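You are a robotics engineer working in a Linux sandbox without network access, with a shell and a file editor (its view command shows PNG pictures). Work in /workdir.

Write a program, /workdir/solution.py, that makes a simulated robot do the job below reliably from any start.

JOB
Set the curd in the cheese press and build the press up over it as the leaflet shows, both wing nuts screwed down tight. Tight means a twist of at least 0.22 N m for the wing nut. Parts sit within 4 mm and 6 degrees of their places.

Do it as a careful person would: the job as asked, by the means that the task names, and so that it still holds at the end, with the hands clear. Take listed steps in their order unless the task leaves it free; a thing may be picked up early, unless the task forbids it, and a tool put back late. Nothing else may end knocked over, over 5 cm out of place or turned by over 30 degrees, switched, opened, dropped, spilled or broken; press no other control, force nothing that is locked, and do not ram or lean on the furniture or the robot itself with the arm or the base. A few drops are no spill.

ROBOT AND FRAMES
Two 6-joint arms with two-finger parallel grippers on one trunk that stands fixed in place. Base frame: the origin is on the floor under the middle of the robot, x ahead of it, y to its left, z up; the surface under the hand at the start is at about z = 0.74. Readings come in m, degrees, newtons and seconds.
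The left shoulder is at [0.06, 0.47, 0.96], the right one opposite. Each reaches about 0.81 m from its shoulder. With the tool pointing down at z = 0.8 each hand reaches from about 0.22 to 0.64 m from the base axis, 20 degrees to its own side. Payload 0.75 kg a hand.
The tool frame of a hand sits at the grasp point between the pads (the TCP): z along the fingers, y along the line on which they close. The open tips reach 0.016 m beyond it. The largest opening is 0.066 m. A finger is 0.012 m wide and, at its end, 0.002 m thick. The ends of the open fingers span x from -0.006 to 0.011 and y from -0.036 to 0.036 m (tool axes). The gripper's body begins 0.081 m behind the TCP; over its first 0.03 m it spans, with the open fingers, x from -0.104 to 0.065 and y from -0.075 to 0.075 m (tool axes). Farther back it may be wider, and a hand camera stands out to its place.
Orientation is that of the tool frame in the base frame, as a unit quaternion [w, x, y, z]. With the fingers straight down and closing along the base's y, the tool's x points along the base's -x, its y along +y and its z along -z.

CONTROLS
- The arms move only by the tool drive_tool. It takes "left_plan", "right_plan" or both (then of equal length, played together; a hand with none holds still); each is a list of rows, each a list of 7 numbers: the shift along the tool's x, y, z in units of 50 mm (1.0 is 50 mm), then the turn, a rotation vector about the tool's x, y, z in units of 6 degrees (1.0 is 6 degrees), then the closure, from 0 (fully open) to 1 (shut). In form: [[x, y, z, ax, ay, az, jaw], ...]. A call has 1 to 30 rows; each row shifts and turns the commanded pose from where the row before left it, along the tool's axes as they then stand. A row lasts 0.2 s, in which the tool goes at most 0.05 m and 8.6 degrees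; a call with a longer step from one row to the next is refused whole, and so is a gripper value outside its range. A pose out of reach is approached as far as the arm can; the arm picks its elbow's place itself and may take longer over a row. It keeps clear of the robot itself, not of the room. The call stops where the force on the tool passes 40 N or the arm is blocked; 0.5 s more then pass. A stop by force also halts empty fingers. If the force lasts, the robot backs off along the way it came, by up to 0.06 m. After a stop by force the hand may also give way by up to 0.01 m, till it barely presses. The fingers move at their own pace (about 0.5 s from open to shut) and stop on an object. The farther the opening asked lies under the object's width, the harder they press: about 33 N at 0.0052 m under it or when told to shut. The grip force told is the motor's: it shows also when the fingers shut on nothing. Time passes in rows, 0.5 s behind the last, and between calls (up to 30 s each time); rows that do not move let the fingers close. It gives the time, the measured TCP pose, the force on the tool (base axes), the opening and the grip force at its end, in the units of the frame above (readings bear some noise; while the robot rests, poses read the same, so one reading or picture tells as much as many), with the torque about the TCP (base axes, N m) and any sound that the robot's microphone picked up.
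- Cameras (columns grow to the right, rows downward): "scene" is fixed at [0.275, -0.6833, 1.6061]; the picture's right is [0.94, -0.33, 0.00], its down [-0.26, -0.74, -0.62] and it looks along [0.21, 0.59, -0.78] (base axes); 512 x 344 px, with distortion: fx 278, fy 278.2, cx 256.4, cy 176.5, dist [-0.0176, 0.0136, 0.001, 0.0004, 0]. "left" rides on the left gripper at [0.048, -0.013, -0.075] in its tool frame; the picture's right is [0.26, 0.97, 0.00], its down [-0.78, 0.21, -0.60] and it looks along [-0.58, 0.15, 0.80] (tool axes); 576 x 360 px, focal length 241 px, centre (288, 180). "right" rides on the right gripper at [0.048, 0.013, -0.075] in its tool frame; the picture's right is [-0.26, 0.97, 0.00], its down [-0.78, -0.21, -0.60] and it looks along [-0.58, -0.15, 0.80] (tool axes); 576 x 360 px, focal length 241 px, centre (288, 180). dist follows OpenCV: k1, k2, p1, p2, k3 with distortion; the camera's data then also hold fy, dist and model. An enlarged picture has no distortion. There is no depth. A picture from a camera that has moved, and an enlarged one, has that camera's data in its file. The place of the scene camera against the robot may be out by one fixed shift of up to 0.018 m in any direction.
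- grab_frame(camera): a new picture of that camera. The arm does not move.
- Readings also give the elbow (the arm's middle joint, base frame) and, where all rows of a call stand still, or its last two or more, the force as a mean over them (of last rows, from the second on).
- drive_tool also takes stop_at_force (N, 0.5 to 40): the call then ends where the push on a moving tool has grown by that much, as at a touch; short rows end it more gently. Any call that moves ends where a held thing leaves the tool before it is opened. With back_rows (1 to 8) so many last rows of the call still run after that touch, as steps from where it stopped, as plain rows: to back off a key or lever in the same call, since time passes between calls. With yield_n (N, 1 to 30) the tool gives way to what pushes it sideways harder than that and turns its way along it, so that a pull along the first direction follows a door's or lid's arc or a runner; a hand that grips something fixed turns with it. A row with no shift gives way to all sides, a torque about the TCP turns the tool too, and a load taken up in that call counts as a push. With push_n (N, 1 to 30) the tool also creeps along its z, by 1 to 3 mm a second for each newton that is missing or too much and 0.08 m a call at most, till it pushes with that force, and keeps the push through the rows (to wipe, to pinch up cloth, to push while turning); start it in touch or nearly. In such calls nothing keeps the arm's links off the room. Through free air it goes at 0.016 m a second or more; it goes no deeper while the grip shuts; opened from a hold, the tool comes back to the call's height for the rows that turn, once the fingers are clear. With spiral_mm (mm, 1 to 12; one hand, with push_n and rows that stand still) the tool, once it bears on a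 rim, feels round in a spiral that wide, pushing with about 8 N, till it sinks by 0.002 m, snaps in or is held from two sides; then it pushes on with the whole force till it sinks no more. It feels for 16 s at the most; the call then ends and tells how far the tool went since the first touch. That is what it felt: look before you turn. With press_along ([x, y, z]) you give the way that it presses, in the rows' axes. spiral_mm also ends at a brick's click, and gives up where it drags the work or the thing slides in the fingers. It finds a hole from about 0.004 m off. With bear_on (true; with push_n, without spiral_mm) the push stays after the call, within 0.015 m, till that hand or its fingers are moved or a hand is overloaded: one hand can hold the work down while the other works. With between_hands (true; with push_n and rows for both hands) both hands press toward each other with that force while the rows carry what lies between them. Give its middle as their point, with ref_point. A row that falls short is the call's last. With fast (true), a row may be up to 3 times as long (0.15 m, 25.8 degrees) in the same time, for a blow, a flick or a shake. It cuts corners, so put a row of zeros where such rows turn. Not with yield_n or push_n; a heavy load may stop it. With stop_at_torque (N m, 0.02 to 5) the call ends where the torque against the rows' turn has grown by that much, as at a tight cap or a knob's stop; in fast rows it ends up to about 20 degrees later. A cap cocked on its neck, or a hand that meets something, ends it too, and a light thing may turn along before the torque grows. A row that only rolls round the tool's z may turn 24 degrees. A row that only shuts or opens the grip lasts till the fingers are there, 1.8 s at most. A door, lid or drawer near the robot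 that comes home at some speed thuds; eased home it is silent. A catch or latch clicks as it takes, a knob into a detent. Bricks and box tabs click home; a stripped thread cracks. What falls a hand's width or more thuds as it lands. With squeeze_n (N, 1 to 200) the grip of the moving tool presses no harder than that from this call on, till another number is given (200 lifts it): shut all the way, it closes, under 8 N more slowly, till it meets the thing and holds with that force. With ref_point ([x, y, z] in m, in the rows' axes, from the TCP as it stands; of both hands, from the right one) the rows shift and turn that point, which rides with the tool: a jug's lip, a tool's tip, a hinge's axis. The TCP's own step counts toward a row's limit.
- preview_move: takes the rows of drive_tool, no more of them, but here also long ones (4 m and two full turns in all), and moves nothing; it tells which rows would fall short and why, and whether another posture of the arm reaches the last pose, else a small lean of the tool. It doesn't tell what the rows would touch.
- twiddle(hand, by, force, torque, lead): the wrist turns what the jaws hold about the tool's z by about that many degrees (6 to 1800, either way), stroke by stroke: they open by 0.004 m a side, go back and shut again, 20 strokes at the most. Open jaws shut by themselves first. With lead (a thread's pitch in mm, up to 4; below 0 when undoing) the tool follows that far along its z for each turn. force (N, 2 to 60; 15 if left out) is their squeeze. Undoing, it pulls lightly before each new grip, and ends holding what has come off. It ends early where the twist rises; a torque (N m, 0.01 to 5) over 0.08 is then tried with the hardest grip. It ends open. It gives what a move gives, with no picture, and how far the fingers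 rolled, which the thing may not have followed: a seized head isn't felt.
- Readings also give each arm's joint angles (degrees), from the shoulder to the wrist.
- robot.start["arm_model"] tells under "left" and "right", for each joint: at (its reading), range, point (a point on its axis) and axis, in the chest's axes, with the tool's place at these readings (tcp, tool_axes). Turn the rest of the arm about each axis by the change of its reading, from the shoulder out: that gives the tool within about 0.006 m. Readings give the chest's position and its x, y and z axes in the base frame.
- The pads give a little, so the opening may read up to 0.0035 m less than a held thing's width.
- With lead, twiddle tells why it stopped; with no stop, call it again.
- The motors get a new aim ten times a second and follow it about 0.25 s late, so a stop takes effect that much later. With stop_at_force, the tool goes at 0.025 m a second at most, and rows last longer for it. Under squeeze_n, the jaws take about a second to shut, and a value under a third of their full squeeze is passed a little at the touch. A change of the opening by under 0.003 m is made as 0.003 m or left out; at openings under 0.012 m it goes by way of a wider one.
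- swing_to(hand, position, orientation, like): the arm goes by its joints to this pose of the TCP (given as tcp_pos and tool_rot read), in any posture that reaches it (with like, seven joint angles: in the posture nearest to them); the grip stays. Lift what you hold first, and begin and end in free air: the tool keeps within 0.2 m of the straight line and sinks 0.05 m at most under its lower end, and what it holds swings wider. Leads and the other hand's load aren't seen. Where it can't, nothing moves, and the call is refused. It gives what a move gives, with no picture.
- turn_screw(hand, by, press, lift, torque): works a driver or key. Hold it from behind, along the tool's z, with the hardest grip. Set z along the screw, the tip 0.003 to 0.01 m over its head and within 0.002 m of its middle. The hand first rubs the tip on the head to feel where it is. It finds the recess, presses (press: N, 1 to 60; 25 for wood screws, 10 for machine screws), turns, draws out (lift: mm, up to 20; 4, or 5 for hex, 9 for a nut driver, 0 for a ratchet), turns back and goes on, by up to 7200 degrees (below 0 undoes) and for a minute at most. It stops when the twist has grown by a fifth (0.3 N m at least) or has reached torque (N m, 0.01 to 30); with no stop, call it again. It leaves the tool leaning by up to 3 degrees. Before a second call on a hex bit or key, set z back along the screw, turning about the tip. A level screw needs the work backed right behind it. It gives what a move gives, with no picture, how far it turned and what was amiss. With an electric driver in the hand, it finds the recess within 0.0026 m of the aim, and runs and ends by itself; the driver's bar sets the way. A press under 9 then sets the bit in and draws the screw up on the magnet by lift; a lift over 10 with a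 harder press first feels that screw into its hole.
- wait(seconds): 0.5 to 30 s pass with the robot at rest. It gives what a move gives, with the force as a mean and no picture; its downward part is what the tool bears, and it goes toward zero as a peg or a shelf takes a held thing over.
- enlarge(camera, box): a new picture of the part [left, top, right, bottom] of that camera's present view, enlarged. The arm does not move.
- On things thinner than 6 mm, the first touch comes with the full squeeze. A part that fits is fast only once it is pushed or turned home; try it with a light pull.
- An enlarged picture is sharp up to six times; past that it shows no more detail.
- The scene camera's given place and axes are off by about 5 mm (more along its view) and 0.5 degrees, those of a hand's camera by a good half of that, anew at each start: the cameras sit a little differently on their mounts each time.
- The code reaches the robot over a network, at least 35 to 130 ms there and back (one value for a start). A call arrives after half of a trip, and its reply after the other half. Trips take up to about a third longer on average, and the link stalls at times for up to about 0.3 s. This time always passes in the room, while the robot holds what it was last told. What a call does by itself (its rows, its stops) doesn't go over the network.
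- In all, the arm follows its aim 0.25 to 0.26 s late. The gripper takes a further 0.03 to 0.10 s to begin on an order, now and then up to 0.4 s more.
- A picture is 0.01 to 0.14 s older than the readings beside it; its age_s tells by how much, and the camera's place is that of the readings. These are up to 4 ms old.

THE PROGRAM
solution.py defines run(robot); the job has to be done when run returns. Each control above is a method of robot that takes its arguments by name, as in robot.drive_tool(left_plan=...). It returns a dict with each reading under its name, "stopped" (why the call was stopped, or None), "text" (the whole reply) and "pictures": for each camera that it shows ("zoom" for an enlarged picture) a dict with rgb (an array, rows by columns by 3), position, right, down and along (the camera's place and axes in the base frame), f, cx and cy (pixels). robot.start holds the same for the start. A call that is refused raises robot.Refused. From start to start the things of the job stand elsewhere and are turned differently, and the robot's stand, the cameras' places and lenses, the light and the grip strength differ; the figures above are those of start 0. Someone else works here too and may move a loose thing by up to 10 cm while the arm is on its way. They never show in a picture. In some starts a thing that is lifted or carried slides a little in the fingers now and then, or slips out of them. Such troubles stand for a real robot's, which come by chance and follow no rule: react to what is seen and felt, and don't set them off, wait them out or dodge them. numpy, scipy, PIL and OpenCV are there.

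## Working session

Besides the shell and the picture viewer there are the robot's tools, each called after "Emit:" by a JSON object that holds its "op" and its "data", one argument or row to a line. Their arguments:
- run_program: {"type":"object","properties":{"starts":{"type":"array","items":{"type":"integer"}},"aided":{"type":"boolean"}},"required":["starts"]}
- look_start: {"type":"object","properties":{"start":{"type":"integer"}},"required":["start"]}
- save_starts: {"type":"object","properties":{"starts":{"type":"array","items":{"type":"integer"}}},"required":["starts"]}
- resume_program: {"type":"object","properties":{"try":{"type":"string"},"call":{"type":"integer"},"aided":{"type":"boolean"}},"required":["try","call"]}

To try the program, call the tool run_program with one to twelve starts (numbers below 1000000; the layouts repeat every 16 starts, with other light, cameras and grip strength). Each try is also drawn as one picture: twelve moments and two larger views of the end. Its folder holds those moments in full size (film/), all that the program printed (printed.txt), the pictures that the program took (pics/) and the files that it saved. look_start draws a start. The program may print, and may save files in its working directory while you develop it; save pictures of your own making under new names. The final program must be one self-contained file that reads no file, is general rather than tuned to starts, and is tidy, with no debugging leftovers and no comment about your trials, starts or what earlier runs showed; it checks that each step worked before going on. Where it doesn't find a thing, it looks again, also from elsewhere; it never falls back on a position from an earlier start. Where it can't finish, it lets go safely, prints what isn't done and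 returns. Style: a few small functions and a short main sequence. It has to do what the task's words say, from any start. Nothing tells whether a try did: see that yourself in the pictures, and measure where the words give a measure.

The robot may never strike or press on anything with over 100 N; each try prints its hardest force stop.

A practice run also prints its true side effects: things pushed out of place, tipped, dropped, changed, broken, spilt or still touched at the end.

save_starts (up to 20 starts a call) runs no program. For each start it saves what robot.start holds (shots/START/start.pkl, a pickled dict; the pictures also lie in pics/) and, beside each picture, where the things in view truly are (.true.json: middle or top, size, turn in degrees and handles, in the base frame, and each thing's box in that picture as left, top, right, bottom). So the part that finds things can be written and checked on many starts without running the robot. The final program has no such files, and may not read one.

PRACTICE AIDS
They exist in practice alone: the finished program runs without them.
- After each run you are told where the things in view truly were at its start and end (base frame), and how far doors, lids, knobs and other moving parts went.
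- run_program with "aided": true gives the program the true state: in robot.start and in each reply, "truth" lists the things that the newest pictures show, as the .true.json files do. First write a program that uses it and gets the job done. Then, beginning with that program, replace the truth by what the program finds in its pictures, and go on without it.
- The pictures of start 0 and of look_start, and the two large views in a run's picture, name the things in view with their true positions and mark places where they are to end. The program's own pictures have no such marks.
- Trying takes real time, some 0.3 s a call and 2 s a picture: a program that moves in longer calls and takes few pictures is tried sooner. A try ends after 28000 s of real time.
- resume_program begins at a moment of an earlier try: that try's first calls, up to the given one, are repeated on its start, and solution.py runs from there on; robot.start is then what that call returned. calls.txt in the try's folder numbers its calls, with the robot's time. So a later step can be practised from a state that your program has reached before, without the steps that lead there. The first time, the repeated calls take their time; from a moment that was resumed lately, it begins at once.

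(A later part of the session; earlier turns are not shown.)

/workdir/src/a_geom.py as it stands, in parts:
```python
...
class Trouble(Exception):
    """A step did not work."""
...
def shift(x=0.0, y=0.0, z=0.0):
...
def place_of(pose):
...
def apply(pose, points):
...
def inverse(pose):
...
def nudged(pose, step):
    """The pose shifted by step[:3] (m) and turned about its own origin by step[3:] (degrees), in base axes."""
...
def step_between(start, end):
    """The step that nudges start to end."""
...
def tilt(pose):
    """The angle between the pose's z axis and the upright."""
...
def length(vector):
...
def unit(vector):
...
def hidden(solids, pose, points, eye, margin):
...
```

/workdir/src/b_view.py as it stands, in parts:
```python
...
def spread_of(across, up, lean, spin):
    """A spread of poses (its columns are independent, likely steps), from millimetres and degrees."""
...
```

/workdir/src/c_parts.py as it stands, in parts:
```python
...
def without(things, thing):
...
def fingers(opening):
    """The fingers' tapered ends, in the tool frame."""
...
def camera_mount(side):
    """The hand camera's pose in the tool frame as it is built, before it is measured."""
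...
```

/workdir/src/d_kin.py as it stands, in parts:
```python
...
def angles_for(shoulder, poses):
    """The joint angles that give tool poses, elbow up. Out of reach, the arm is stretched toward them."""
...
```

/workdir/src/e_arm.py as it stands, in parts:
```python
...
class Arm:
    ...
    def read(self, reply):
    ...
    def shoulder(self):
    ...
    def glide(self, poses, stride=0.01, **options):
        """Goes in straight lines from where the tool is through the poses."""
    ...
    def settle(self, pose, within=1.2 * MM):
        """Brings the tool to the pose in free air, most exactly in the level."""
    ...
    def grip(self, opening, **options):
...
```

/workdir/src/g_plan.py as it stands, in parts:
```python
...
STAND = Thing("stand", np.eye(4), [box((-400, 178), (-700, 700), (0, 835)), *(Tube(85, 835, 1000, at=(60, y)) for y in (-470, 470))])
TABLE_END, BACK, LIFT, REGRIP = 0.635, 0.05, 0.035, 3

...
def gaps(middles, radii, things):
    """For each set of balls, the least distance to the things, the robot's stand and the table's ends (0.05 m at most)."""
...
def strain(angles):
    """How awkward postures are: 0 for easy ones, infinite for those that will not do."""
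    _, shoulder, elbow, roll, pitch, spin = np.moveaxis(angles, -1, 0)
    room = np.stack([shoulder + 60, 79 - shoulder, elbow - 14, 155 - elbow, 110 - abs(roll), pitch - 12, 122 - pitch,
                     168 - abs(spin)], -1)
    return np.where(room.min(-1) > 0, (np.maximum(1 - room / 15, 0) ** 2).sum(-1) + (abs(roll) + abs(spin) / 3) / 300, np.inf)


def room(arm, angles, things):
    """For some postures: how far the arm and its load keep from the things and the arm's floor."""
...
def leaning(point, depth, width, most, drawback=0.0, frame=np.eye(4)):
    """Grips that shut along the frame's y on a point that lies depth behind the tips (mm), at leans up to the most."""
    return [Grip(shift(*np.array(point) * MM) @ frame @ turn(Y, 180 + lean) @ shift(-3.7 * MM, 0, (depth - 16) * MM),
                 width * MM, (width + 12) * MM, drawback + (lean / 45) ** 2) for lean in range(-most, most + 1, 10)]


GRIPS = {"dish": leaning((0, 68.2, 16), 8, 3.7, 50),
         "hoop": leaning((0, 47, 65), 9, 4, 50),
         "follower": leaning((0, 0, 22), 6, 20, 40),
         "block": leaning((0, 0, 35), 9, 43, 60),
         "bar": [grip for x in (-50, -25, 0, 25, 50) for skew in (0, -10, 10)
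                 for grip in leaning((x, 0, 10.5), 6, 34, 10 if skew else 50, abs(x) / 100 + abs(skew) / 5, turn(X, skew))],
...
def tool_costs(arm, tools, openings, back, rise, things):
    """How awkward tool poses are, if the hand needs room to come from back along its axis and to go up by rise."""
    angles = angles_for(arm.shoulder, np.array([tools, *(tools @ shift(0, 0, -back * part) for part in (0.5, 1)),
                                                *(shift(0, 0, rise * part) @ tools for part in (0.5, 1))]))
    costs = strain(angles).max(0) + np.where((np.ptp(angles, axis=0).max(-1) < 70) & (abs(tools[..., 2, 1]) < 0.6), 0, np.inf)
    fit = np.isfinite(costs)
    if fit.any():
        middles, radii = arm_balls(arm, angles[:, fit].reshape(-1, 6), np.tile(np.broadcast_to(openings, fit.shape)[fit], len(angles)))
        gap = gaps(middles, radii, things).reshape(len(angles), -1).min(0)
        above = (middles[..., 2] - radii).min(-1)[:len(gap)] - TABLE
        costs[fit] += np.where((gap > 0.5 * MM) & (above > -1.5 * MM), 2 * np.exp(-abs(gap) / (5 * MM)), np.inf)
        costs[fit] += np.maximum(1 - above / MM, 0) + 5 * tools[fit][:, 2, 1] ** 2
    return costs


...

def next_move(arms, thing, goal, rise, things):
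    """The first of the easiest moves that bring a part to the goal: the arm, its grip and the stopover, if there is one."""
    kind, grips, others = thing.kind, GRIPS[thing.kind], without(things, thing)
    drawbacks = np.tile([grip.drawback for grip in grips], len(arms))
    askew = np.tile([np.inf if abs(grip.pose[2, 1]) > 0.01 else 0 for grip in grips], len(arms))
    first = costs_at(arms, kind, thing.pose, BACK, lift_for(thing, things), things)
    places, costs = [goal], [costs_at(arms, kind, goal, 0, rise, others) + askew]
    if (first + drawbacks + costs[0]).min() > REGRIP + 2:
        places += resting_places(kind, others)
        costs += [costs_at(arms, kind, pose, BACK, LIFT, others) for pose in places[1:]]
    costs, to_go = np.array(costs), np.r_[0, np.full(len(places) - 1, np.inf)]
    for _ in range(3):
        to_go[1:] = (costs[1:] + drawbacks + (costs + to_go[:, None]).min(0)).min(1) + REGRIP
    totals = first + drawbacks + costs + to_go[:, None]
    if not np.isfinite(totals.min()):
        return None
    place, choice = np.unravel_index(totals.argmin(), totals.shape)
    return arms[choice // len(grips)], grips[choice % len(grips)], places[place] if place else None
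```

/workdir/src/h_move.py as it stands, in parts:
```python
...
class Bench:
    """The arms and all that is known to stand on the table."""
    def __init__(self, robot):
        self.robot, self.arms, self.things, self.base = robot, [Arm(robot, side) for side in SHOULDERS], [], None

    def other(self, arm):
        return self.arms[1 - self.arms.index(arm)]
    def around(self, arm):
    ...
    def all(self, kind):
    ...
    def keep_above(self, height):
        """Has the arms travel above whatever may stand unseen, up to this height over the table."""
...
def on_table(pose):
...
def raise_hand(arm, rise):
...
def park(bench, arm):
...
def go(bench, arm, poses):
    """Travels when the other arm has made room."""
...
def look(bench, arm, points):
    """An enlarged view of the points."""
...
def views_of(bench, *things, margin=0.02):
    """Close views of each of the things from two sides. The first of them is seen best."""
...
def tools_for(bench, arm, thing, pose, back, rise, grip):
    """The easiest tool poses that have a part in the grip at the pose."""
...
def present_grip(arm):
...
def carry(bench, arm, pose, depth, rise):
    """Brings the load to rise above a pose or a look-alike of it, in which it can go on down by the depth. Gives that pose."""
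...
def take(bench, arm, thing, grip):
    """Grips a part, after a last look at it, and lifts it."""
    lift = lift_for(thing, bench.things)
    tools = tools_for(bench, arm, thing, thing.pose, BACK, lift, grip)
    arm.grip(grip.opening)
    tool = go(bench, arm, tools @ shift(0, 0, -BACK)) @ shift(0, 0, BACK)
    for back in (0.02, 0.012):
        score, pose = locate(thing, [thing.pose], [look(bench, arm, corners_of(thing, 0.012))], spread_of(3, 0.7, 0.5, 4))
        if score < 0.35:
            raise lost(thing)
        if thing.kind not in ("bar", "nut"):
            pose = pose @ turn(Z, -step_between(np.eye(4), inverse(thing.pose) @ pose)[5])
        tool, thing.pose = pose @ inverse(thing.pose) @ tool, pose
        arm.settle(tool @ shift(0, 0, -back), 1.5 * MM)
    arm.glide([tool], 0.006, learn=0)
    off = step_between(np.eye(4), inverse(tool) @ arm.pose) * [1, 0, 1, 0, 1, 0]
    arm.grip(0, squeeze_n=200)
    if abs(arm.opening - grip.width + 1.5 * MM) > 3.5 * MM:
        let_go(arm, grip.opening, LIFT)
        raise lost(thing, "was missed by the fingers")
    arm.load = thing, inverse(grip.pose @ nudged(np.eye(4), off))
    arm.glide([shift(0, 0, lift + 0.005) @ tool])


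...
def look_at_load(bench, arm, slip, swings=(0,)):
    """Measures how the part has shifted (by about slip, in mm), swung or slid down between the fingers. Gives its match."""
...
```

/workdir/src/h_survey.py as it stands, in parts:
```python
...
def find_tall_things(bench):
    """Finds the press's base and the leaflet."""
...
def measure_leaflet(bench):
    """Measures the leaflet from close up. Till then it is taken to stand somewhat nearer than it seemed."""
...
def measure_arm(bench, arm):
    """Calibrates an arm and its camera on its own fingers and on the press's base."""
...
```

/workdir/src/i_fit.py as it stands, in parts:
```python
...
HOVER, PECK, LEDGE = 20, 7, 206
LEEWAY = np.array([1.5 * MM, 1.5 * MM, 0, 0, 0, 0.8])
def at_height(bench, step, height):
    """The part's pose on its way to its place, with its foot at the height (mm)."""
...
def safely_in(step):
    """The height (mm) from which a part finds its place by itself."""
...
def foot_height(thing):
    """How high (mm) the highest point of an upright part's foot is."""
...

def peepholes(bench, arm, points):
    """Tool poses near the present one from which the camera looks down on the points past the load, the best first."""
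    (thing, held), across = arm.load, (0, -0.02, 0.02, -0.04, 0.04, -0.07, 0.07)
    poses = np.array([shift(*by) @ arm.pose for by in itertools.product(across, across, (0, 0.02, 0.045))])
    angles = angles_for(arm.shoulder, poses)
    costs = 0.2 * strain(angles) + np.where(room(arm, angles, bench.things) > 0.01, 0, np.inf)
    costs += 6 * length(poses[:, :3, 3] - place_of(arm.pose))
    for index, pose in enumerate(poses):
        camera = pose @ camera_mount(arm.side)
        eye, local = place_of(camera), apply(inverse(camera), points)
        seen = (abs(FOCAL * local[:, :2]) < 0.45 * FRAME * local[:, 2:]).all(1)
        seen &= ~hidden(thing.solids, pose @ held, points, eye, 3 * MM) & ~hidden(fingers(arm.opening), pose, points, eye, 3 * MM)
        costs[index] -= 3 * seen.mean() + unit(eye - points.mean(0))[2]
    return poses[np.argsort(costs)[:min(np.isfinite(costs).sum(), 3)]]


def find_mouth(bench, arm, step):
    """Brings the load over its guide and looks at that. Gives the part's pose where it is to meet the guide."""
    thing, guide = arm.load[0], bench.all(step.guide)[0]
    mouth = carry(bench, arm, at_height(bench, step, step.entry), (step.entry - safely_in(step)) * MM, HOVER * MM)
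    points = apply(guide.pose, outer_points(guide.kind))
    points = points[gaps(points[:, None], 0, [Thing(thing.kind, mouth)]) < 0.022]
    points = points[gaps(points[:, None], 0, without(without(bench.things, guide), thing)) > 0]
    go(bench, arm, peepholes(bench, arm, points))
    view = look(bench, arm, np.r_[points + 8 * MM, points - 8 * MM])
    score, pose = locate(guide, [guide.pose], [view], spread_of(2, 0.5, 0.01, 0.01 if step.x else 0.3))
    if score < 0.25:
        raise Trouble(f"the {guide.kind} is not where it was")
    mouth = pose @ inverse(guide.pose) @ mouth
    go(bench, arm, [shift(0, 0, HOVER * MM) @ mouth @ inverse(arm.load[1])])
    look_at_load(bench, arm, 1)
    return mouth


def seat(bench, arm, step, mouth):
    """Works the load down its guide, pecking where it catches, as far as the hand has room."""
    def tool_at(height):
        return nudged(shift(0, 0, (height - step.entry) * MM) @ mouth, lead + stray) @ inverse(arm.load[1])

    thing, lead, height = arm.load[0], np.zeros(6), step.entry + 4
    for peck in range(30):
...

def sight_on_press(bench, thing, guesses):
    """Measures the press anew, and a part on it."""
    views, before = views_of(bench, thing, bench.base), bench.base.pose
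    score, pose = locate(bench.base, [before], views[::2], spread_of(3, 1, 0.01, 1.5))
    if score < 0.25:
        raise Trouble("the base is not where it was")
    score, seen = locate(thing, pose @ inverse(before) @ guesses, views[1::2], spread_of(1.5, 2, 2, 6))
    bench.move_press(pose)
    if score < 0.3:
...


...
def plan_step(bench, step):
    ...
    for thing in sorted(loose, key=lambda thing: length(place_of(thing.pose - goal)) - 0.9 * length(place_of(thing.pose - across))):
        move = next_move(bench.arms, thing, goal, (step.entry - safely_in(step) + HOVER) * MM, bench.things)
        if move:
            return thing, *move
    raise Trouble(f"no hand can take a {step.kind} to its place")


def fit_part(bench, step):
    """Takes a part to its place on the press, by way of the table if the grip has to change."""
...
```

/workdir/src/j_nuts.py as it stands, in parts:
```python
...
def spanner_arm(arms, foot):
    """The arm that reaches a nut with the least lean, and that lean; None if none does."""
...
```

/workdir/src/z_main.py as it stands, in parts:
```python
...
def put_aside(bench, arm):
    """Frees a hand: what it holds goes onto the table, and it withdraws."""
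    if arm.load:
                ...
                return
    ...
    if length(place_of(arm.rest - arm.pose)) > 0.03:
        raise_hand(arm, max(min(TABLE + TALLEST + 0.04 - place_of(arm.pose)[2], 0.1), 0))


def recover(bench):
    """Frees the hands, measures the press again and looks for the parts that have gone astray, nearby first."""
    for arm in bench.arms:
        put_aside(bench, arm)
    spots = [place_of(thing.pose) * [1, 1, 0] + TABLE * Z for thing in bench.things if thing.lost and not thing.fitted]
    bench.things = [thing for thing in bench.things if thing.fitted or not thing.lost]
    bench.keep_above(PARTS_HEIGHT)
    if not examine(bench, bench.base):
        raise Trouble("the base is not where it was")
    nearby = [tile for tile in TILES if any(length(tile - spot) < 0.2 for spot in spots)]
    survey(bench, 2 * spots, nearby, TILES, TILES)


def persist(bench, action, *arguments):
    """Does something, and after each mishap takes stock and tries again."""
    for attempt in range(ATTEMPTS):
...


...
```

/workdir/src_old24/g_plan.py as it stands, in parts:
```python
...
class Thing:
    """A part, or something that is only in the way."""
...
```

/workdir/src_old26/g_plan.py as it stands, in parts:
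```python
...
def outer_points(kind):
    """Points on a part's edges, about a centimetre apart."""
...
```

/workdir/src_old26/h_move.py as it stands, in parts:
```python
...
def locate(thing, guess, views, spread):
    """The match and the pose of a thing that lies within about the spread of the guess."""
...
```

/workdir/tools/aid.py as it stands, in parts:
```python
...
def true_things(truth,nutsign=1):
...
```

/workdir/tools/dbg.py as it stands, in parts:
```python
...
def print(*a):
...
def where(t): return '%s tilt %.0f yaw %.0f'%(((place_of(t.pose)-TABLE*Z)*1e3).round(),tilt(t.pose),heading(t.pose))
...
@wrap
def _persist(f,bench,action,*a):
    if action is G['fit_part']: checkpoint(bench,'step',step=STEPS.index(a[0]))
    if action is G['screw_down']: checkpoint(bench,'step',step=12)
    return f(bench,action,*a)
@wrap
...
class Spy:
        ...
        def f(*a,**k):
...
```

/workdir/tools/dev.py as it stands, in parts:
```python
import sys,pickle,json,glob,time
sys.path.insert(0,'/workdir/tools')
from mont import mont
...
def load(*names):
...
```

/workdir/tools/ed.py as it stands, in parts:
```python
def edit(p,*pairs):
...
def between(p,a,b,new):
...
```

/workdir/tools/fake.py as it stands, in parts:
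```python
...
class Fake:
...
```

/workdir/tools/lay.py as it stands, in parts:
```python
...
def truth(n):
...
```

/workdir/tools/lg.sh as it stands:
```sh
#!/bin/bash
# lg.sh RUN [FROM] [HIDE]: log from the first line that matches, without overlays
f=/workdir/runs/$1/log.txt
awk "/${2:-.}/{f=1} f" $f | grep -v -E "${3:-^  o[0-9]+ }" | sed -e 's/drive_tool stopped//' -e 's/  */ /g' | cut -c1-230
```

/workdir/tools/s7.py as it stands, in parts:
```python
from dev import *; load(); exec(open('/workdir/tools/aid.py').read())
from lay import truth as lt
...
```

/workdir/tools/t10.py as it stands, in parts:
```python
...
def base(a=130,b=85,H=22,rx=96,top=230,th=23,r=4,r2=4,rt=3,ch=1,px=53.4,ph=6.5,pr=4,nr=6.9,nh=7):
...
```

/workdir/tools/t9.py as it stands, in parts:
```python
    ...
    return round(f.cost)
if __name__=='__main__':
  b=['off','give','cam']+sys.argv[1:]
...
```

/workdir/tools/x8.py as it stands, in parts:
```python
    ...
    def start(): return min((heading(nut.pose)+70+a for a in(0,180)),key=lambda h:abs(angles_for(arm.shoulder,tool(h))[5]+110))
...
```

```bash
cd /workdir && cat > /tmp/e1.py <<'EOF'
import sys; sys.path.insert(0,'/workdir/tools')
from ed import *
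edit('src/g_plan.py',
('TABLE_END, BACK, LIFT, REGRIP = 0.635, 0.05, 0.035, 3','TABLE_END, BACK, LIFT, TIP_GIVE, REGRIP = 0.635, 0.05, 0.035, 0.003, 3'),
('''    return np.where(room.min(-1) > 0, (np.maximum(1 - room / 15, 0) ** 2).sum(-1) + (abs(roll) + abs(spin) / 3) / 300, np.inf)
''','''    cost = (np.maximum(1 - room / 15, 0) ** 2).sum(-1) + np.maximum(1.5 - elbow / 28, 0) ** 2 + (abs(roll) + abs(spin) / 3) / 300
    return np.where(room.min(-1) > 0, cost, np.inf)
'''),
('''                 width * MM, (width + 12) * MM, drawback''','''                 width * MM, (width + (8 if width == 41 else 12)) * MM, drawback'''),
('''GRIPS = {"dish": leaning((0, 68.2, 16), 8, 3.7, 50),
         "hoop": leaning((0, 47, 65), 9, 4, 50),''','''GRIPS = {"dish": [grip for y in (-68.2, 68.2) for grip in leaning((0, y, 16), 8, 3.7, 50)],
         "hoop": [grip for y in (-47, 47) for grip in leaning((0, y, 65), 9, 4, 50)],'''),
('''    """How awkward tool poses are, if the hand needs room to come from back along its axis and to go up by rise."""
    angles = angles_for(arm.shoulder, np.array([tools, *(tools @ shift(0, 0, -back * part) for part in (0.5, 1)),
                                                *(shift(0, 0, rise * part) @ tools for part in (0.5, 1))]))''',
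'''    """How awkward tool poses are, if the hand needs room to come from back along its axis and to go up by rise.
    As the arm is soft, its fingertips may come to rest on what a part lies on."""
    angles = angles_for(arm.shoulder, np.array([*(tools @ shift(0, 0, -part) for part in np.linspace(min(TIP_GIVE, back), back, 3)),
                                                *(shift(0, 0, rise * part) @ tools for part in (0.5, 1))]))'''),
('''def next_move(arms, thing, goal, rise, things):
    """The first of the easiest moves that bring a part to the goal: the arm, its grip and the stopover, if there is one."""
    kind, grips, others = thing.kind, GRIPS[thing.kind], without(things, thing)
    drawbacks = np.tile([grip.drawback for grip in grips], len(arms))
''','''def next_move(arms, thing, goal, rise, things, tries=0):
    """The first of the easiest moves that bring a part to the goal: the arm, its grip and the stopover, if there is one.
    The more tries there have been, the more the choice is left to chance."""
    kind, grips, others = thing.kind, GRIPS[thing.kind], without(things, thing)
    out_of_sight = [max(10 * np.sign(arm.shoulder[1]) * grip.pose[1, 3], 0) for arm in arms for grip in grips]
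    drawbacks = np.tile([grip.drawback for grip in grips], len(arms)) + out_of_sight + CHANCE.uniform(0, tries / 3, len(out_of_sight))
'''),
('.min(0)).min(1) + REGRIP\n','.min(0)).min(1) + REGRIP + tries / 2\n'))
edit('src/h_move.py',
('''        self.robot, self.arms, self.things, self.base = robot, [Arm(robot, side) for side in SHOULDERS], [], None
''','''        self.robot, self.arms, self.things, self.base = robot, [Arm(robot, side) for side in SHOULDERS], [], None
        self.tries = collections.Counter()
'''),
('''    arm.glide([tool], 0.006, learn=0)
''','''    arm.glide([tool @ shift(0, 0, MM)], 0.006, learn=0)
'''))
between('src/i_fit.py','def peepholes(','def sight_on_press','''def peepholes(bench, arm, points):
    """Two choices of tool poses, near the present one, from which the camera looks down on the points past the load."""
    (thing, held), across = arm.load, (0, -0.02, 0.02, -0.04, 0.04, -0.07, 0.07)
    poses = np.array([shift(*by) @ arm.pose for by in itertools.product(across, across, (0, 0.02, 0.045))])
    angles, sights = angles_for(arm.shoulder, poses), unit((poses @ camera_mount(arm.side))[:, :3, 3] - points.mean(0))
    costs = 0.2 * strain(angles) + np.where(room(arm, angles, bench.things) > 0.01, 0, np.inf)
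    costs += 6 * length(poses[:, :3, 3] - place_of(arm.pose)) - sights[:, 2]
    for index, pose in enumerate(poses):
        camera = pose @ camera_mount(arm.side)
        eye, local = place_of(camera), apply(inverse(camera), points)
        seen = (abs(FOCAL * local[:, :2]) < 0.45 * FRAME * local[:, 2:]).all(1)
        seen &= ~hidden(thing.solids, pose @ held, points, eye, 3 * MM) & ~hidden(fingers(arm.opening), pose, points, eye, 3 * MM)
        costs[index] -= 3 * seen.mean()
    apart = 2 * np.exp(-(length(sights - sights[costs.argmin()]) / 0.45) ** 2)
    return [poses[np.argsort(choice)[:min(np.isfinite(costs).sum(), 3)]] for choice in (costs + apart, costs)]


def find_mouth(bench, arm, step):
    """Brings the load over its guide and looks at that. Gives the part's pose where it is to meet the guide."""
    thing, guide, views = arm.load[0], bench.all(step.guide)[0], []
    mouth = carry(bench, arm, at_height(bench, step, step.entry), (step.entry - safely_in(step)) * MM, HOVER * MM)
    points = apply(guide.pose, outer_points(guide.kind))
    points = points[gaps(points[:, None], 0, [Thing(thing.kind, mouth)]) < 0.022]
    points = points[gaps(points[:, None], 0, without(without(bench.things, guide), thing)) > 0]
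    for tools in peepholes(bench, arm, points):
        go(bench, arm, tools)
        views.append(look(bench, arm, np.r_[points + 8 * MM, points - 8 * MM]))
    score, pose = locate(guide, [guide.pose], views, spread_of(2, 1.5, 0.01, 0.01 if step.x else 0.3))
    if score < 0.25:
        raise Trouble(f"the {guide.kind} is not where it was")
    mouth = pose @ inverse(guide.pose) @ mouth
    go(bench, arm, [shift(0, 0, HOVER * MM) @ mouth @ inverse(arm.load[1])])
    look_at_load(bench, arm, 1)
    return mouth


def holding_at(arm, pose):
    """The tool's pose that has the load at the pose; at the end of the arm's reach, with the load leaning a little."""
    axis = unit(np.cross(place_of(pose) - arm.shoulder, Z))
    tools = np.array([nudged(pose, np.r_[0, 0, 0, lean * axis]) @ inverse(arm.load[1]) for lean in range(12)])
    return tools[np.minimum(angles_for(arm.shoulder, tools)[:, 2], 15).argmax()]


def seat(bench, arm, step, mouth):
    """Works the load down its guide, pecking where it catches, as far as the hand has room."""
    def tool_at(height):
        return holding_at(arm, nudged(shift(0, 0, (height - step.entry) * MM) @ mouth, lead + stray))

    thing, lead, height = arm.load[0], np.zeros(6), step.entry + 4
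    others, bias = without(bench.things, thing), (place_of(mouth)[2] - TABLE) / MM - step.entry
    for peck in range(30):
        stray = CHANCE.normal(0, min(0.07 * peck, 0.6) * LEEWAY)
        if height > step.entry:
            arm.settle(tool_at(height))
        else:
            arm.glide([tool_at(height)], 0.003, learn=0)
        target = height
        while height < target + PECK - 2:
            target = max(min(height, step.entry) - PECK * (1 + (step.entry > LEDGE > height + 3)), step.foot - 3)
            if height < safely_in(step) + 3 and np.isinf(tool_costs(arm, tool_at(target)[None], present_grip(arm).opening, 0, 0, others)):
                return
            if not arm.glide([tool_at(target)], 0.003, learn=0):
                raise Trouble(f"the {thing.kind} is stuck")
            look_at_load(bench, arm, 0.5)
            height, off = foot_height(thing) - bias, step_between(mouth, thing.pose) * (LEEWAY > 0)
            if height < step.foot + step.slack + 0.1 * peck:
                return
            if height < step.entry - 4:
                mouth = nudged(mouth, off - np.clip(off, -LEEWAY, LEEWAY))
        lead, height = np.clip(lead - 0.4 * (off - stray), -LEEWAY, LEEWAY), height + 4
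    raise Trouble(f"the {thing.kind} did not go in")


''')
edit('src/i_fit.py',
('''+ HOVER) * MM, bench.things)
        if move:
            return thing, *move
''','''+ HOVER) * MM, bench.things, bench.tries[step])
        if move:
            bench.tries[step] += 1
            return thing, *move
    for thing in loose:
        thing.lost = True
'''))
edit('src/z_main.py',
('''def persist(bench, action, *arguments):
    """Does something, and after each mishap takes stock and tries again."""''','''def persist(bench, action, *arguments, remedy=recover):
    """Does something, and after each mishap tries the remedy and begins again."""'''),
('''                recover(bench)
''','''                remedy(bench)
'''),
('''def recover(bench):
    """Frees the hands, measures the press again and looks for the parts that have gone astray, nearby first."""
    for arm in bench.arms:
        put_aside(bench, arm)
''','''def withdraw(bench):
    for arm in bench.arms:
        put_aside(bench, arm)
    for arm in bench.arms:
        park(bench, arm)


def recover(bench):
    """Frees the hands, measures the press again and looks for the parts that have gone astray, nearby first."""
    for arm in bench.arms:
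        put_aside(bench, arm)
'''),
('''    for arm in bench.arms:
        raise_hand(arm, max(TABLE + TALLEST + 0.05 - place_of(arm.pose)[2], 0))
    for arm in bench.arms:
        park(bench, arm)
    find_tall_things(bench)
    bench.keep_above(PARTS_HEIGHT)
    for arm in bench.arms:
        measure_arm(bench, arm)
    measure_leaflet(bench)
''','''    persist(bench, withdraw, remedy=withdraw)
    persist(bench, find_tall_things, remedy=withdraw)
    bench.keep_above(PARTS_HEIGHT)
    for arm in bench.arms:
        persist(bench, measure_arm, arm, remedy=withdraw)
    persist(bench, measure_leaflet, remedy=withdraw)
'''),
('TABLE + TALLEST + 0.04 - place_of(arm.pose)[2], 0.1), 0))','TABLE + TALLEST + 0.05 - place_of(arm.pose)[2], 0.1), 0))'))
edit('tools/dbg.py',('def _persist(f,bench,action,*a):','def _persist(f,bench,action,*a,**k):'),('    return f(bench,action,*a)','    return f(bench,action,*a,**k)'))
EOF
python3 /tmp/e1.py; tools/lg.sh 028_start3 | head -20; for n in 0 1 2 3 4 5 6 7 8 9 10 11 12 13 14 15; do python3 -c "
import pickle; s=pickle.load(open('shots/$n/start.pkl','rb')); print($n,s['left_tcp_pos'],s['right_tcp_pos'])"; done
```

```text
tall [('base', '[398. 45. 0.] tilt 0 yaw 87'), ('leaflet', '[ 729. -296. 0.] tilt 0 yaw -90')] call 6
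calibrated left 13 [404. 31. 0.] tilt 0 yaw 87 [ 0. 0.15 -0.23 0.11 -2.49 -0.06] call 36
calibrated right 13 [405. 32. 0.] tilt 0 yaw 87 [ 1.13 0.33 -0.44 -2.64 -3.22 6.07] call 66
 STOPPED call 68 stopped in row 13 (right hand): the arm was blocked; the commanded pose is now the measure
TROUBLE the right arm was stopped on its way call 68 in ['measure_leaflet', 'views_of', 'go', 'travel']
Not done from finding the parts on: the right arm was stopped on its way.
 TRUTH [0.393, 0.031] -93.0 t 197
END [72] t 197
0 [0.2734, 0.0955, 1.0522] [0.3189, -0.1526, 1.0328]
1 [0.3484, 0.0593, 0.985] [0.3583, -0.2147, 0.9968]
2 [0.3425, 0.0881, 1.0383] [0.3494, -0.229, 1.0442]
3 [0.3249, 0.1406, 1.0327] [0.4088, -0.2465, 0.9921]
4 [0.3182, 0.1543, 1.0497] [0.2645, -0.1155, 1.0693]
5 [0.342, 0.088, 0.9904] [0.3523, -0.2247, 1.0233]
6 [0.2786, 0.0786, 1.0695] [0.4368, -0.3488, 0.9852]
7 [0.2784, 0.0799, 1.0467] [0.3846, -0.2564, 0.9821]
8 [0.3262, 0.1364, 1.0549] [0.2621, -0.1215, 1.0869]
9 [0.3522, 0.0151, 0.9559] [0.3091, -0.2817, 1.0811]
10 [0.3159, 0.1608, 1.0615] [0.3339, -0.1141, 1.0018]
11 [0.3515, 0.0205, 0.982] [0.4489, -0.3526, 1.005]
12 [0.349, 0.0522, 0.958] [0.3412, -0.2977, 1.0902]
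13 [0.2807, 0.0723, 1.08] [0.3201, -0.1495, 1.0226]
14 [0.3527, 0.2249, 1.0674] [0.3436, -0.0742, 1.0123]
15 [0.3438, 0.078, 0.9947] [0.3491, -0.2286, 1.0067]
```

```bash
cd /workdir && cat > tools/t7.py <<'EOF'
# offline planner check: python3 tools/t7.py N...
from fake import *
load(); exec(open('/workdir/tools/aid.py').read())
class V:
    def __init__(s): s.screens=[]; s.camera=np.eye(4)
    def of(s,t): return s
def examine(bench,thing): views_of(bench,thing); return True
Arm.view=lambda s,p=None:V(); locate=lambda thing,guesses,*a,**k:(1,guesses[0])
_take=take; _seat=seat; _find=find_mouth
def take(bench,arm,t,grip):
    global line
    line+='%s%d'%(arm.side[0].upper(),round(180-tilt(grip.pose))); og=arm.grip
    def gr(o,**k): robot.width=grip.width-.001 if o==0 else None; og(o,**k)
    arm.grip=gr
    try: _take(bench,arm,t,grip)
    finally: del arm.grip
    line+='(e%d) '%arm.angles[2]
def find_mouth(bench,arm,step):
    global line
    m=_find(bench,arm,step); line+='[e%d] '%arm.angles[2]; return m
def check_seat(bench,thing,step):
    views_of(bench,thing,bench.base); thing.pose=at_height(bench,step,step.foot); thing.fitted=True
play=lambda a:np.zeros(6)
def setup(n,move=None):
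    global robot
    robot=Fake(n,globals()); bench=Bench(robot); bench.keep_above(TALLEST); withdraw(bench); bench.keep_above(0)
    bench.things=true_things(truth(n)); bench.base=bench.all('base')[0]; bench.base.fitted=True; bench.base.pose=on_table(bench.base.pose)
    return bench
if __name__=='__main__':
  for n in map(int,sys.argv[1:]):
    t0=time.time(); line=f'{n}: '; bench=setup(n)
    if 'make_reachable' in globals():
        pass
    for step in STEPS:
        c=[t for t in bench.things if t.kind==step.kind and not t.fitted]
        if not c: continue
        line+=step.kind+':'; robot.width=None
        try: fit_part(bench,step)
        except Trouble as e:
            line+='X(%s) '%str(e)[-22:]; c[0].fitted=True; c[0].pose=at_height(bench,step,step.foot)
            for t in c: t.lost=False
            for arm in bench.arms: arm.load=None; arm.__dict__.pop('grip',None)
            withdraw(bench)
    for x in(ROD_X,-ROD_X):
        r=spanner_arm(bench.arms,apply(bench.base.pose,np.array([x,0,223])*MM)); line+='span:%s '%(r and (r[0].side[0],r[1]),)
    print(line,robot.calls,robot.rows,round(time.time()-t0),flush=True)
EOF
(OMP_NUM_THREADS=1 timeout 570 python3 tools/t7.py 0 2 4 6 8 10 12 14 > /tmp/a.txt 2>&1 &) ; OMP_NUM_THREADS=1 timeout 570 python3 tools/t7.py 1 3 5 7 9 11 13 15 > /tmp/b.txt 2>&1; sleep 5; cat /tmp/a.txt /tmp/b.txt
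```

```text
0: dish:L0(e110) [e43] hoop:L30(e41) [e55] follower:L20(e75) [e39] block:R10(e68) [e46] bar:R20(e112) [e43] spring:R0(e39) [e42] spring:R40(e54) [e42] bar:R10(e137) [e43] washer:R0(e77) [e47] washer:R40(e62) [e40] nut:R50(e111) [e98] nut:X(ake a nut to its place) span:('r', 0) span:('l', 4)  244 1913 38
2: dish:L0(e112) [e42] hoop:L10(e80) [e38] follower:L20(e102) [e42] block:L20(e107) [e40] bar:R30(e88) [e26] spring:L20(e38) [e54] spring:R10(e56) [e30] bar:R30(e92) [e35] washer:R40(e62) X(arm found no clear way) washer:R10(e85) [e31] nut:R70(e47) [e56] nut:R90(e133) [e59] span:('l', 0) span:('r', 4)  247 1894 23
4: dish:L0(e101) [e70] hoop:L30(e28) [e64] follower:L10(e43) [e64] block:L0(e119) [e48] bar:R20(e90) [e29] spring:R10(e101) [e48] spring:L50(e39) [e60] bar:R20(e111) [e29] washer:R0(e44) [e36] washer:R50(e69) [e39] nut:R40(e64) [e42] nut:R110(e31) R50(e95) [e45] span:('r', 0) span:('l', 0)  275 2167 46
6: dish:L0(e113) [e44] hoop:L10(e71) [e43] follower:L10(e78) [e27] block:L20(e125) [e46] bar:R20(e93) [e31] spring:R10(e110) [e50] bar:R20(e111) [e35] washer:R0(e83) [e39] washer:R40(e68) [e32] nut:R40(e106) [e42] nut:R90(e51) [e42] span:('r', 0) span:('l', 0)  241 1882 24
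8: dish:L0(e102) [e52] hoop:L40(e30) [e69] follower:L20(e45) [e63] block:L10(e120) [e47] bar:R30(e111) [e33] spring:R20(e47) [e45] spring:L0(e89) [e39] bar:R30(e82) [e33] washer:R20(e89) [e42] washer:R0(e62) X(arm found no clear way) nut:R50(e110) [e44] nut:R90(e42) R50(e73) [e25] span:('r', 8) span:('l', 0)  262 2010 33
10: dish:L0(e112) [e59] hoop:L40(e33) [e78] follower:L0(e115) [e33] block:L10(e53) [e50] bar:R10(e112) [e30] spring:R0(e48) [e53] spring:R40(e59) [e40] bar:R10(e123) [e30] washer:R0(e86) [e57] washer:R40(e60) [e44] nut:R50(e81) [e58] nut:R110(e36) R40(e111) [e42] span:('r', 0) span:('l', 0)  268 2005 22
12: dish:L10(e104) [e33] hoop:L20(e52) [e36] follower:L30(e78) [e39] block:L30(e56) [e36] bar:R0(e76) L40(e70) [e25] spring:R0(e93) L60(e81) [e36] bar:R50(e85) [e34] washer:X( a washer to its place) washer:R40(e59) [e38] nut:R70(e89) [e18] nut:L40(e91) [e64] span:None span:None  243 1963 23
1: dish:L10(e96) [e41] hoop:L30(e39) [e52] follower:L20(e99) [e34] block:L20(e130) [e31] bar:R10(e124) R10(e126) [e48] spring:R20(e37) [e79] spring:L30(e33) [e64] bar:R0(e74) [e32] washer:R0(e96) [e61] washer:R20(e74) [e31] nut:R80(e114) [e74] nut:R40(e109) [e64] span:('r', 0) span:('l', 4)  277 2101 29
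3: dish:L0(e110) [e57] hoop:L0(e43) [e59] follower:L0(e78) [e38] block:L0(e125) [e36] bar:R20(e90) [e39] spring:R20(e50) [e60] spring:L0(e78) [e47] bar:R20(e106) [e39] washer:R0(e79) [e34] washer:R50(e63) [e36] nut:R70(e43) [e53] nut:R90(e52) R50(e112) [e45] span:('r', 0) span:('l', 0)  276 2069 26
5: dish:L0(e115) [e42] hoop:L0(e47) [e46] follower:L10(e90) [e42] block:L10(e131) [e40] bar:R30(e128) [e37] spring:R10(e68) [e38] spring:L0(e65) [e35] bar:R30(e97) [e37] washer:R10(e93) [e39] washer:R50(e64) [e28] nut:R50(e103) [e84] nut:R80(e57) [e48] span:('r', 0) span:('l', 0)  257 2048 34
7: dish:L0(e109) [e44] hoop:L40(e37) [e74] follower:L10(e107) [e41] block:L10(e132) [e39] bar:L20(e36) [e44] spring:R20(e98) [e33] spring:R60(e46) [e30] bar:R40(e122) [e35] washer:R20(e81) [e28] washer:R0(e50) X(arm found no clear way) nut:R40(e78) [e69] span:('r', 15) span:('l', 0)  225 1700 22
9: dish:L10(e98) [e42] hoop:L20(e57) [e42] follower:L20(e108) [e32] block:L30(e47) [e35] bar:R0(e130) [e50] spring:R0(e106) [e72] spring:R20(e93) [e44] bar:R10(e141) [e37] washer:R0(e101) [e76] washer:R10(e90) [e31] nut:R80(e129) [e87] nut:R60(e102) [e45] span:('r', 0) span:('l', 8)  257 1864 26
11: dish:L10(e87) [e40] hoop:L20(e51) [e42] follower:L30(e100) [e39] block:L30(e60) [e37] bar:R0(e118) [e55] spring:R0(e49) [e35] bar:R10(e132) [e51] washer:R0(e87) [e42] washer:R0(e89) [e62] nut:R40(e75) [e46] nut:R50(e97) [e52] span:('r', 0) span:('r', 0)  233 1863 25
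13: dish:L0(e112) [e43] hoop:L20(e41) [e61] follower:L10(e47) [e38] block:L10(e128) [e36] bar:R10(e94) [e35] spring:L20(e43) [e64] spring:R10(e63) [e61] bar:R10(e116) [e35] washer:R30(e54) [e31] washer:R0(e69) [e53] nut:L50(e54) [e51] span:('l', 0) span:('r', 0)  245 1922 30
15: dish:L0(e101) [e42] hoop:L40(e33) [e60] follower:L20(e55) [e36] block:L20(e94) [e34] bar:R30(e80) [e28] spring:R40(e30) [e76] spring:L20(e77) [e45] bar:R30(e92) [e28] washer:R10(e76) [e32] washer:R50(e65) X(arm found no clear way) nut:R50(e112) [e85] nut:R90(e69) R50(e73) [e36] span:('r', 4) span:('l', 8)  263 2073 32
```

```bash
cd /workdir && cat /tmp/a.txt | tail -1; ls runs/018*/ | head -40; ls runs/ | tr '\n' ' '
```

```text
12: dish:L10(e104) [e33] hoop:L20(e52) [e36] follower:L30(e78) [e39] block:L30(e56) [e36] bar:R0(e76) L40(e70) [e25] spring:R0(e93) L60(e81) [e36] bar:R50(e85) [e34] washer:X( a washer to its place) washer:R40(e59) [e38] nut:R70(e89) [e18] nut:L40(e91) [e64] span:None span:None  243 1963 23
calls.txt
film
film.png
pics
printed.txt
solution.py
002_start0 003_start11 004_start11 005_start0 006_start0 007_start10 007_start5 007_start9 008_start3 009_start12 009_start2 009_start23 009_start5 010_start0 010_start5 011_start5 012_start15 012_start6 013_start10 013_start3 014_start10 014_start13 014_start3 015_start3 015_start6 016_start3 016_start6 017_start3 017_start6 018_start3 019_start13 019_start3 019_start5 020_start13 020_start3 020_start5 020_start6 021_start3 022_start3 023_start3 024_start13 024_start3 024_start5 024_start6 025_start3 026_start1 026_start3 026_start5 026_start6 027_start16 027_start18 027_start20 027_start23 027_start24 027_start28 027_start30 027_start31 028_start1 028_start3 028_start5 028_start6 029_start3 
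```

View /workdir/runs/018_start3/film.png

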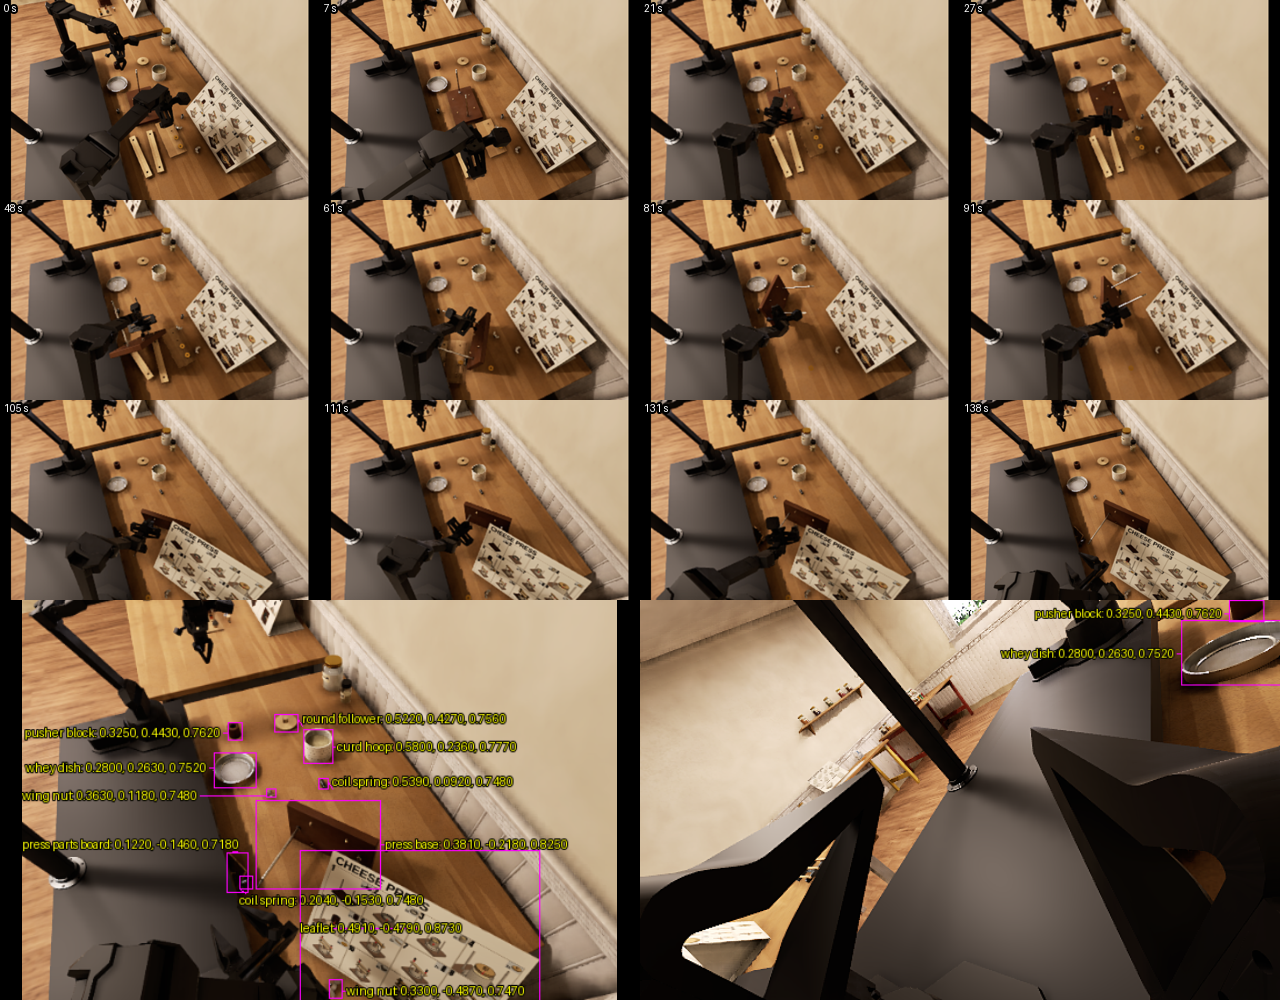

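```bash
cd /workdir && cat /tmp/a.txt | tail -2; ls runs/018_start3/film runs/028_start1/film; ps aux | grep t7 | head
```

```text
10: dish:L0(e112) [e59] hoop:L40(e33) [e78] follower:L0(e115) [e33] block:L10(e53) [e50] bar:R10(e112) [e30] spring:R0(e48) [e53] spring:R40(e59) [e40] bar:R10(e123) [e30] washer:R0(e86) [e57] washer:R40(e60) [e44] nut:R50(e81) [e58] nut:R110(e36) R40(e111) [e42] span:('r', 0) span:('l', 0)  268 2005 22
12: dish:L10(e104) [e33] hoop:L20(e52) [e36] follower:L30(e78) [e39] block:L30(e56) [e36] bar:R0(e76) L40(e70) [e25] spring:R0(e93) L60(e81) [e36] bar:R50(e85) [e34] washer:X( a washer to its place) washer:R40(e59) [e38] nut:R70(e89) [e18] nut:L40(e91) [e64] span:None span:None  243 1963 23
runs/018_start3/film:
00_0s.png
01_7s.png
02_21s.png
03_27s.png
04_48s.png
05_61s.png
06_81s.png
07_91s.png
08_105s.png
09_111s.png
10_131s.png
11_138s.png

runs/028_start1/film:
00_0s.png
01_86s.png
02_211s.png
03_338s.png
04_662s.png
05_937s.png
06_1206s.png
07_1554s.png
08_2083s.png
09_2432s.png
10_2844s.png
11_3046s.png
agent     8176  0.0  0.0   7696  3232 ?        S    03:55   0:00 timeout 570 python3 tools/t7.py 0 2 4 6 8 10 12 14
agent     8225  0.0  0.0   4320  2640 ?        S    03:59   0:00 grep t7
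```

```bash
cd /workdir && pkill -f t7.py; cat > /tmp/d.py <<'EOF'
import faulthandler,sys; faulthandler.dump_traceback_later(60,exit=True)
sys.path.insert(0,'/workdir/tools'); sys.argv=['t7','14']; __name__='__main__'
exec(open('/workdir/tools/t7.py').read().replace("        line+=step.kind+':'","        print(line[-60:],flush=True); line+=step.kind+':'"))
EOF
OMP_NUM_THREADS=1 python3 /tmp/d.py 2>&1 | tail -20
```

```text
14: 
14: dish:L0(e124) [e51] 
14: dish:L0(e124) [e51] hoop:L10(e73) [e31] 
:L0(e124) [e51] hoop:L10(e73) [e31] follower:L10(e79) [e36] 
10(e73) [e31] follower:L10(e79) [e36] block:L10(e137) [e34] 
79) [e36] block:L10(e137) [e34] bar:R0(e101) L10(e93) [e20] 
37) [e34] bar:R0(e101) L10(e93) [e20] spring:R50(e63) [e42] 
) L10(e93) [e20] spring:R50(e63) [e42] spring:L0(e90) [e33] 
e63) [e42] spring:L0(e90) [e33] bar:R0(e121) L20(e65) [e41] 
ar:R0(e121) L20(e65) [e41] washer:X( a washer to its place) 
sher to its place) washer:R0(e79) X(arm found no clear way) 
washer:R0(e79) X(arm found no clear way) nut:R90(e31) [e48] 
14: dish:L0(e124) [e51] hoop:L10(e73) [e31] follower:L10(e79) [e36] block:L10(e137) [e34] bar:R0(e101) L10(e93) [e20] spring:R50(e63) [e42] spring:L0(e90) [e33] bar:R0(e121) L20(e65) [e41] washer:X( a washer to its place) washer:R0(e79) X(arm found no clear way) nut:R90(e31) [e48] nut:R90(e91) R40(e80) [e57] span:None span:('l', 0)  270 2089 40
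```

```bash
cd /workdir && cat > tools/t16.py <<'EOF'
from t7 import *
import t7,traceback
for n in map(int,sys.argv[1:]):
    t7.line=''; bench=setup(n)
    for step in STEPS:
        c=[t for t in bench.things if t.kind==step.kind and not t.fitted]
        if not c: continue
        if step.kind not in('washer',): c[0].fitted=True; c[0].pose=at_height(bench,step,step.foot); continue
        t7.robot.width=None
        try: fit_part(bench,step); print(n,'ok',t7.line)
        except Trouble as e:
            print(n,t7.line,e,[(f.name,f.lineno) for f in traceback.extract_tb(e.__traceback__)]); arm=bench.arms[1]
            print(arm.angles, place_of(arm.pose))
            if arm.load:
                goal=at_height(bench,step,safely_in(step)); d=(step.entry-safely_in(step)+HOVER)*MM
                T=tools_for(bench,arm,arm.load[0],goal,0,d,present_grip(arm)); print(len(T),angles_for(arm.shoulder,T),room(arm,angles_for(arm.shoulder,shift(0,0,d)@T),bench.around(arm)) if len(T) else '')
            break
EOF
OMP_NUM_THREADS=1 python3 tools/t16.py 2 7 8 15
```

```text
2 R40(e62)  the right arm found no clear way [('<module>', 10), ('fit_part', 154), ('find_mouth', 20), ('find_mouth', 55), ('carry', 125), ('go', 61), ('travel', 46)]
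[   8.0131   58.6486   62.929    20.502    93.3488 -152.3212] [ 0.4553 -0.3438  0.809 ]
0 [] 
7 ok R20(e81) [e28] 
7 R20(e81) [e28] R0(e50)  the right arm found no clear way [('<module>', 10), ('fit_part', 163), ('set_down', 165), ('carry', 125), ('go', 61), ('travel', 46)]
[24.5895 59.9263 50.3655 -0.     69.7082  5.5895] [ 0.5565 -0.2428  0.8095]
0 [] 
8 ok R20(e89) [e42] 
8 R20(e89) [e42] R0(e62)  the right arm found no clear way [('<module>', 10), ('fit_part', 163), ('set_down', 165), ('carry', 125), ('go', 61), ('travel', 46)]
[21.5745 53.4379 62.871  -0.     63.6911  2.5746] [ 0.5385 -0.2808  0.8095]
0 [] 
15 ok R10(e76) [e32] 
15 R10(e76) [e32] R50(e65)  the right arm found no clear way [('<module>', 10), ('fit_part', 154), ('find_mouth', 20), ('find_mouth', 55), ('carry', 125), ('go', 61), ('travel', 46)]
[   0.486    60.4321   65.1325   52.1365   73.6552 -123.0346] [ 0.546  -0.3146  0.808 ]
0 [] 
```

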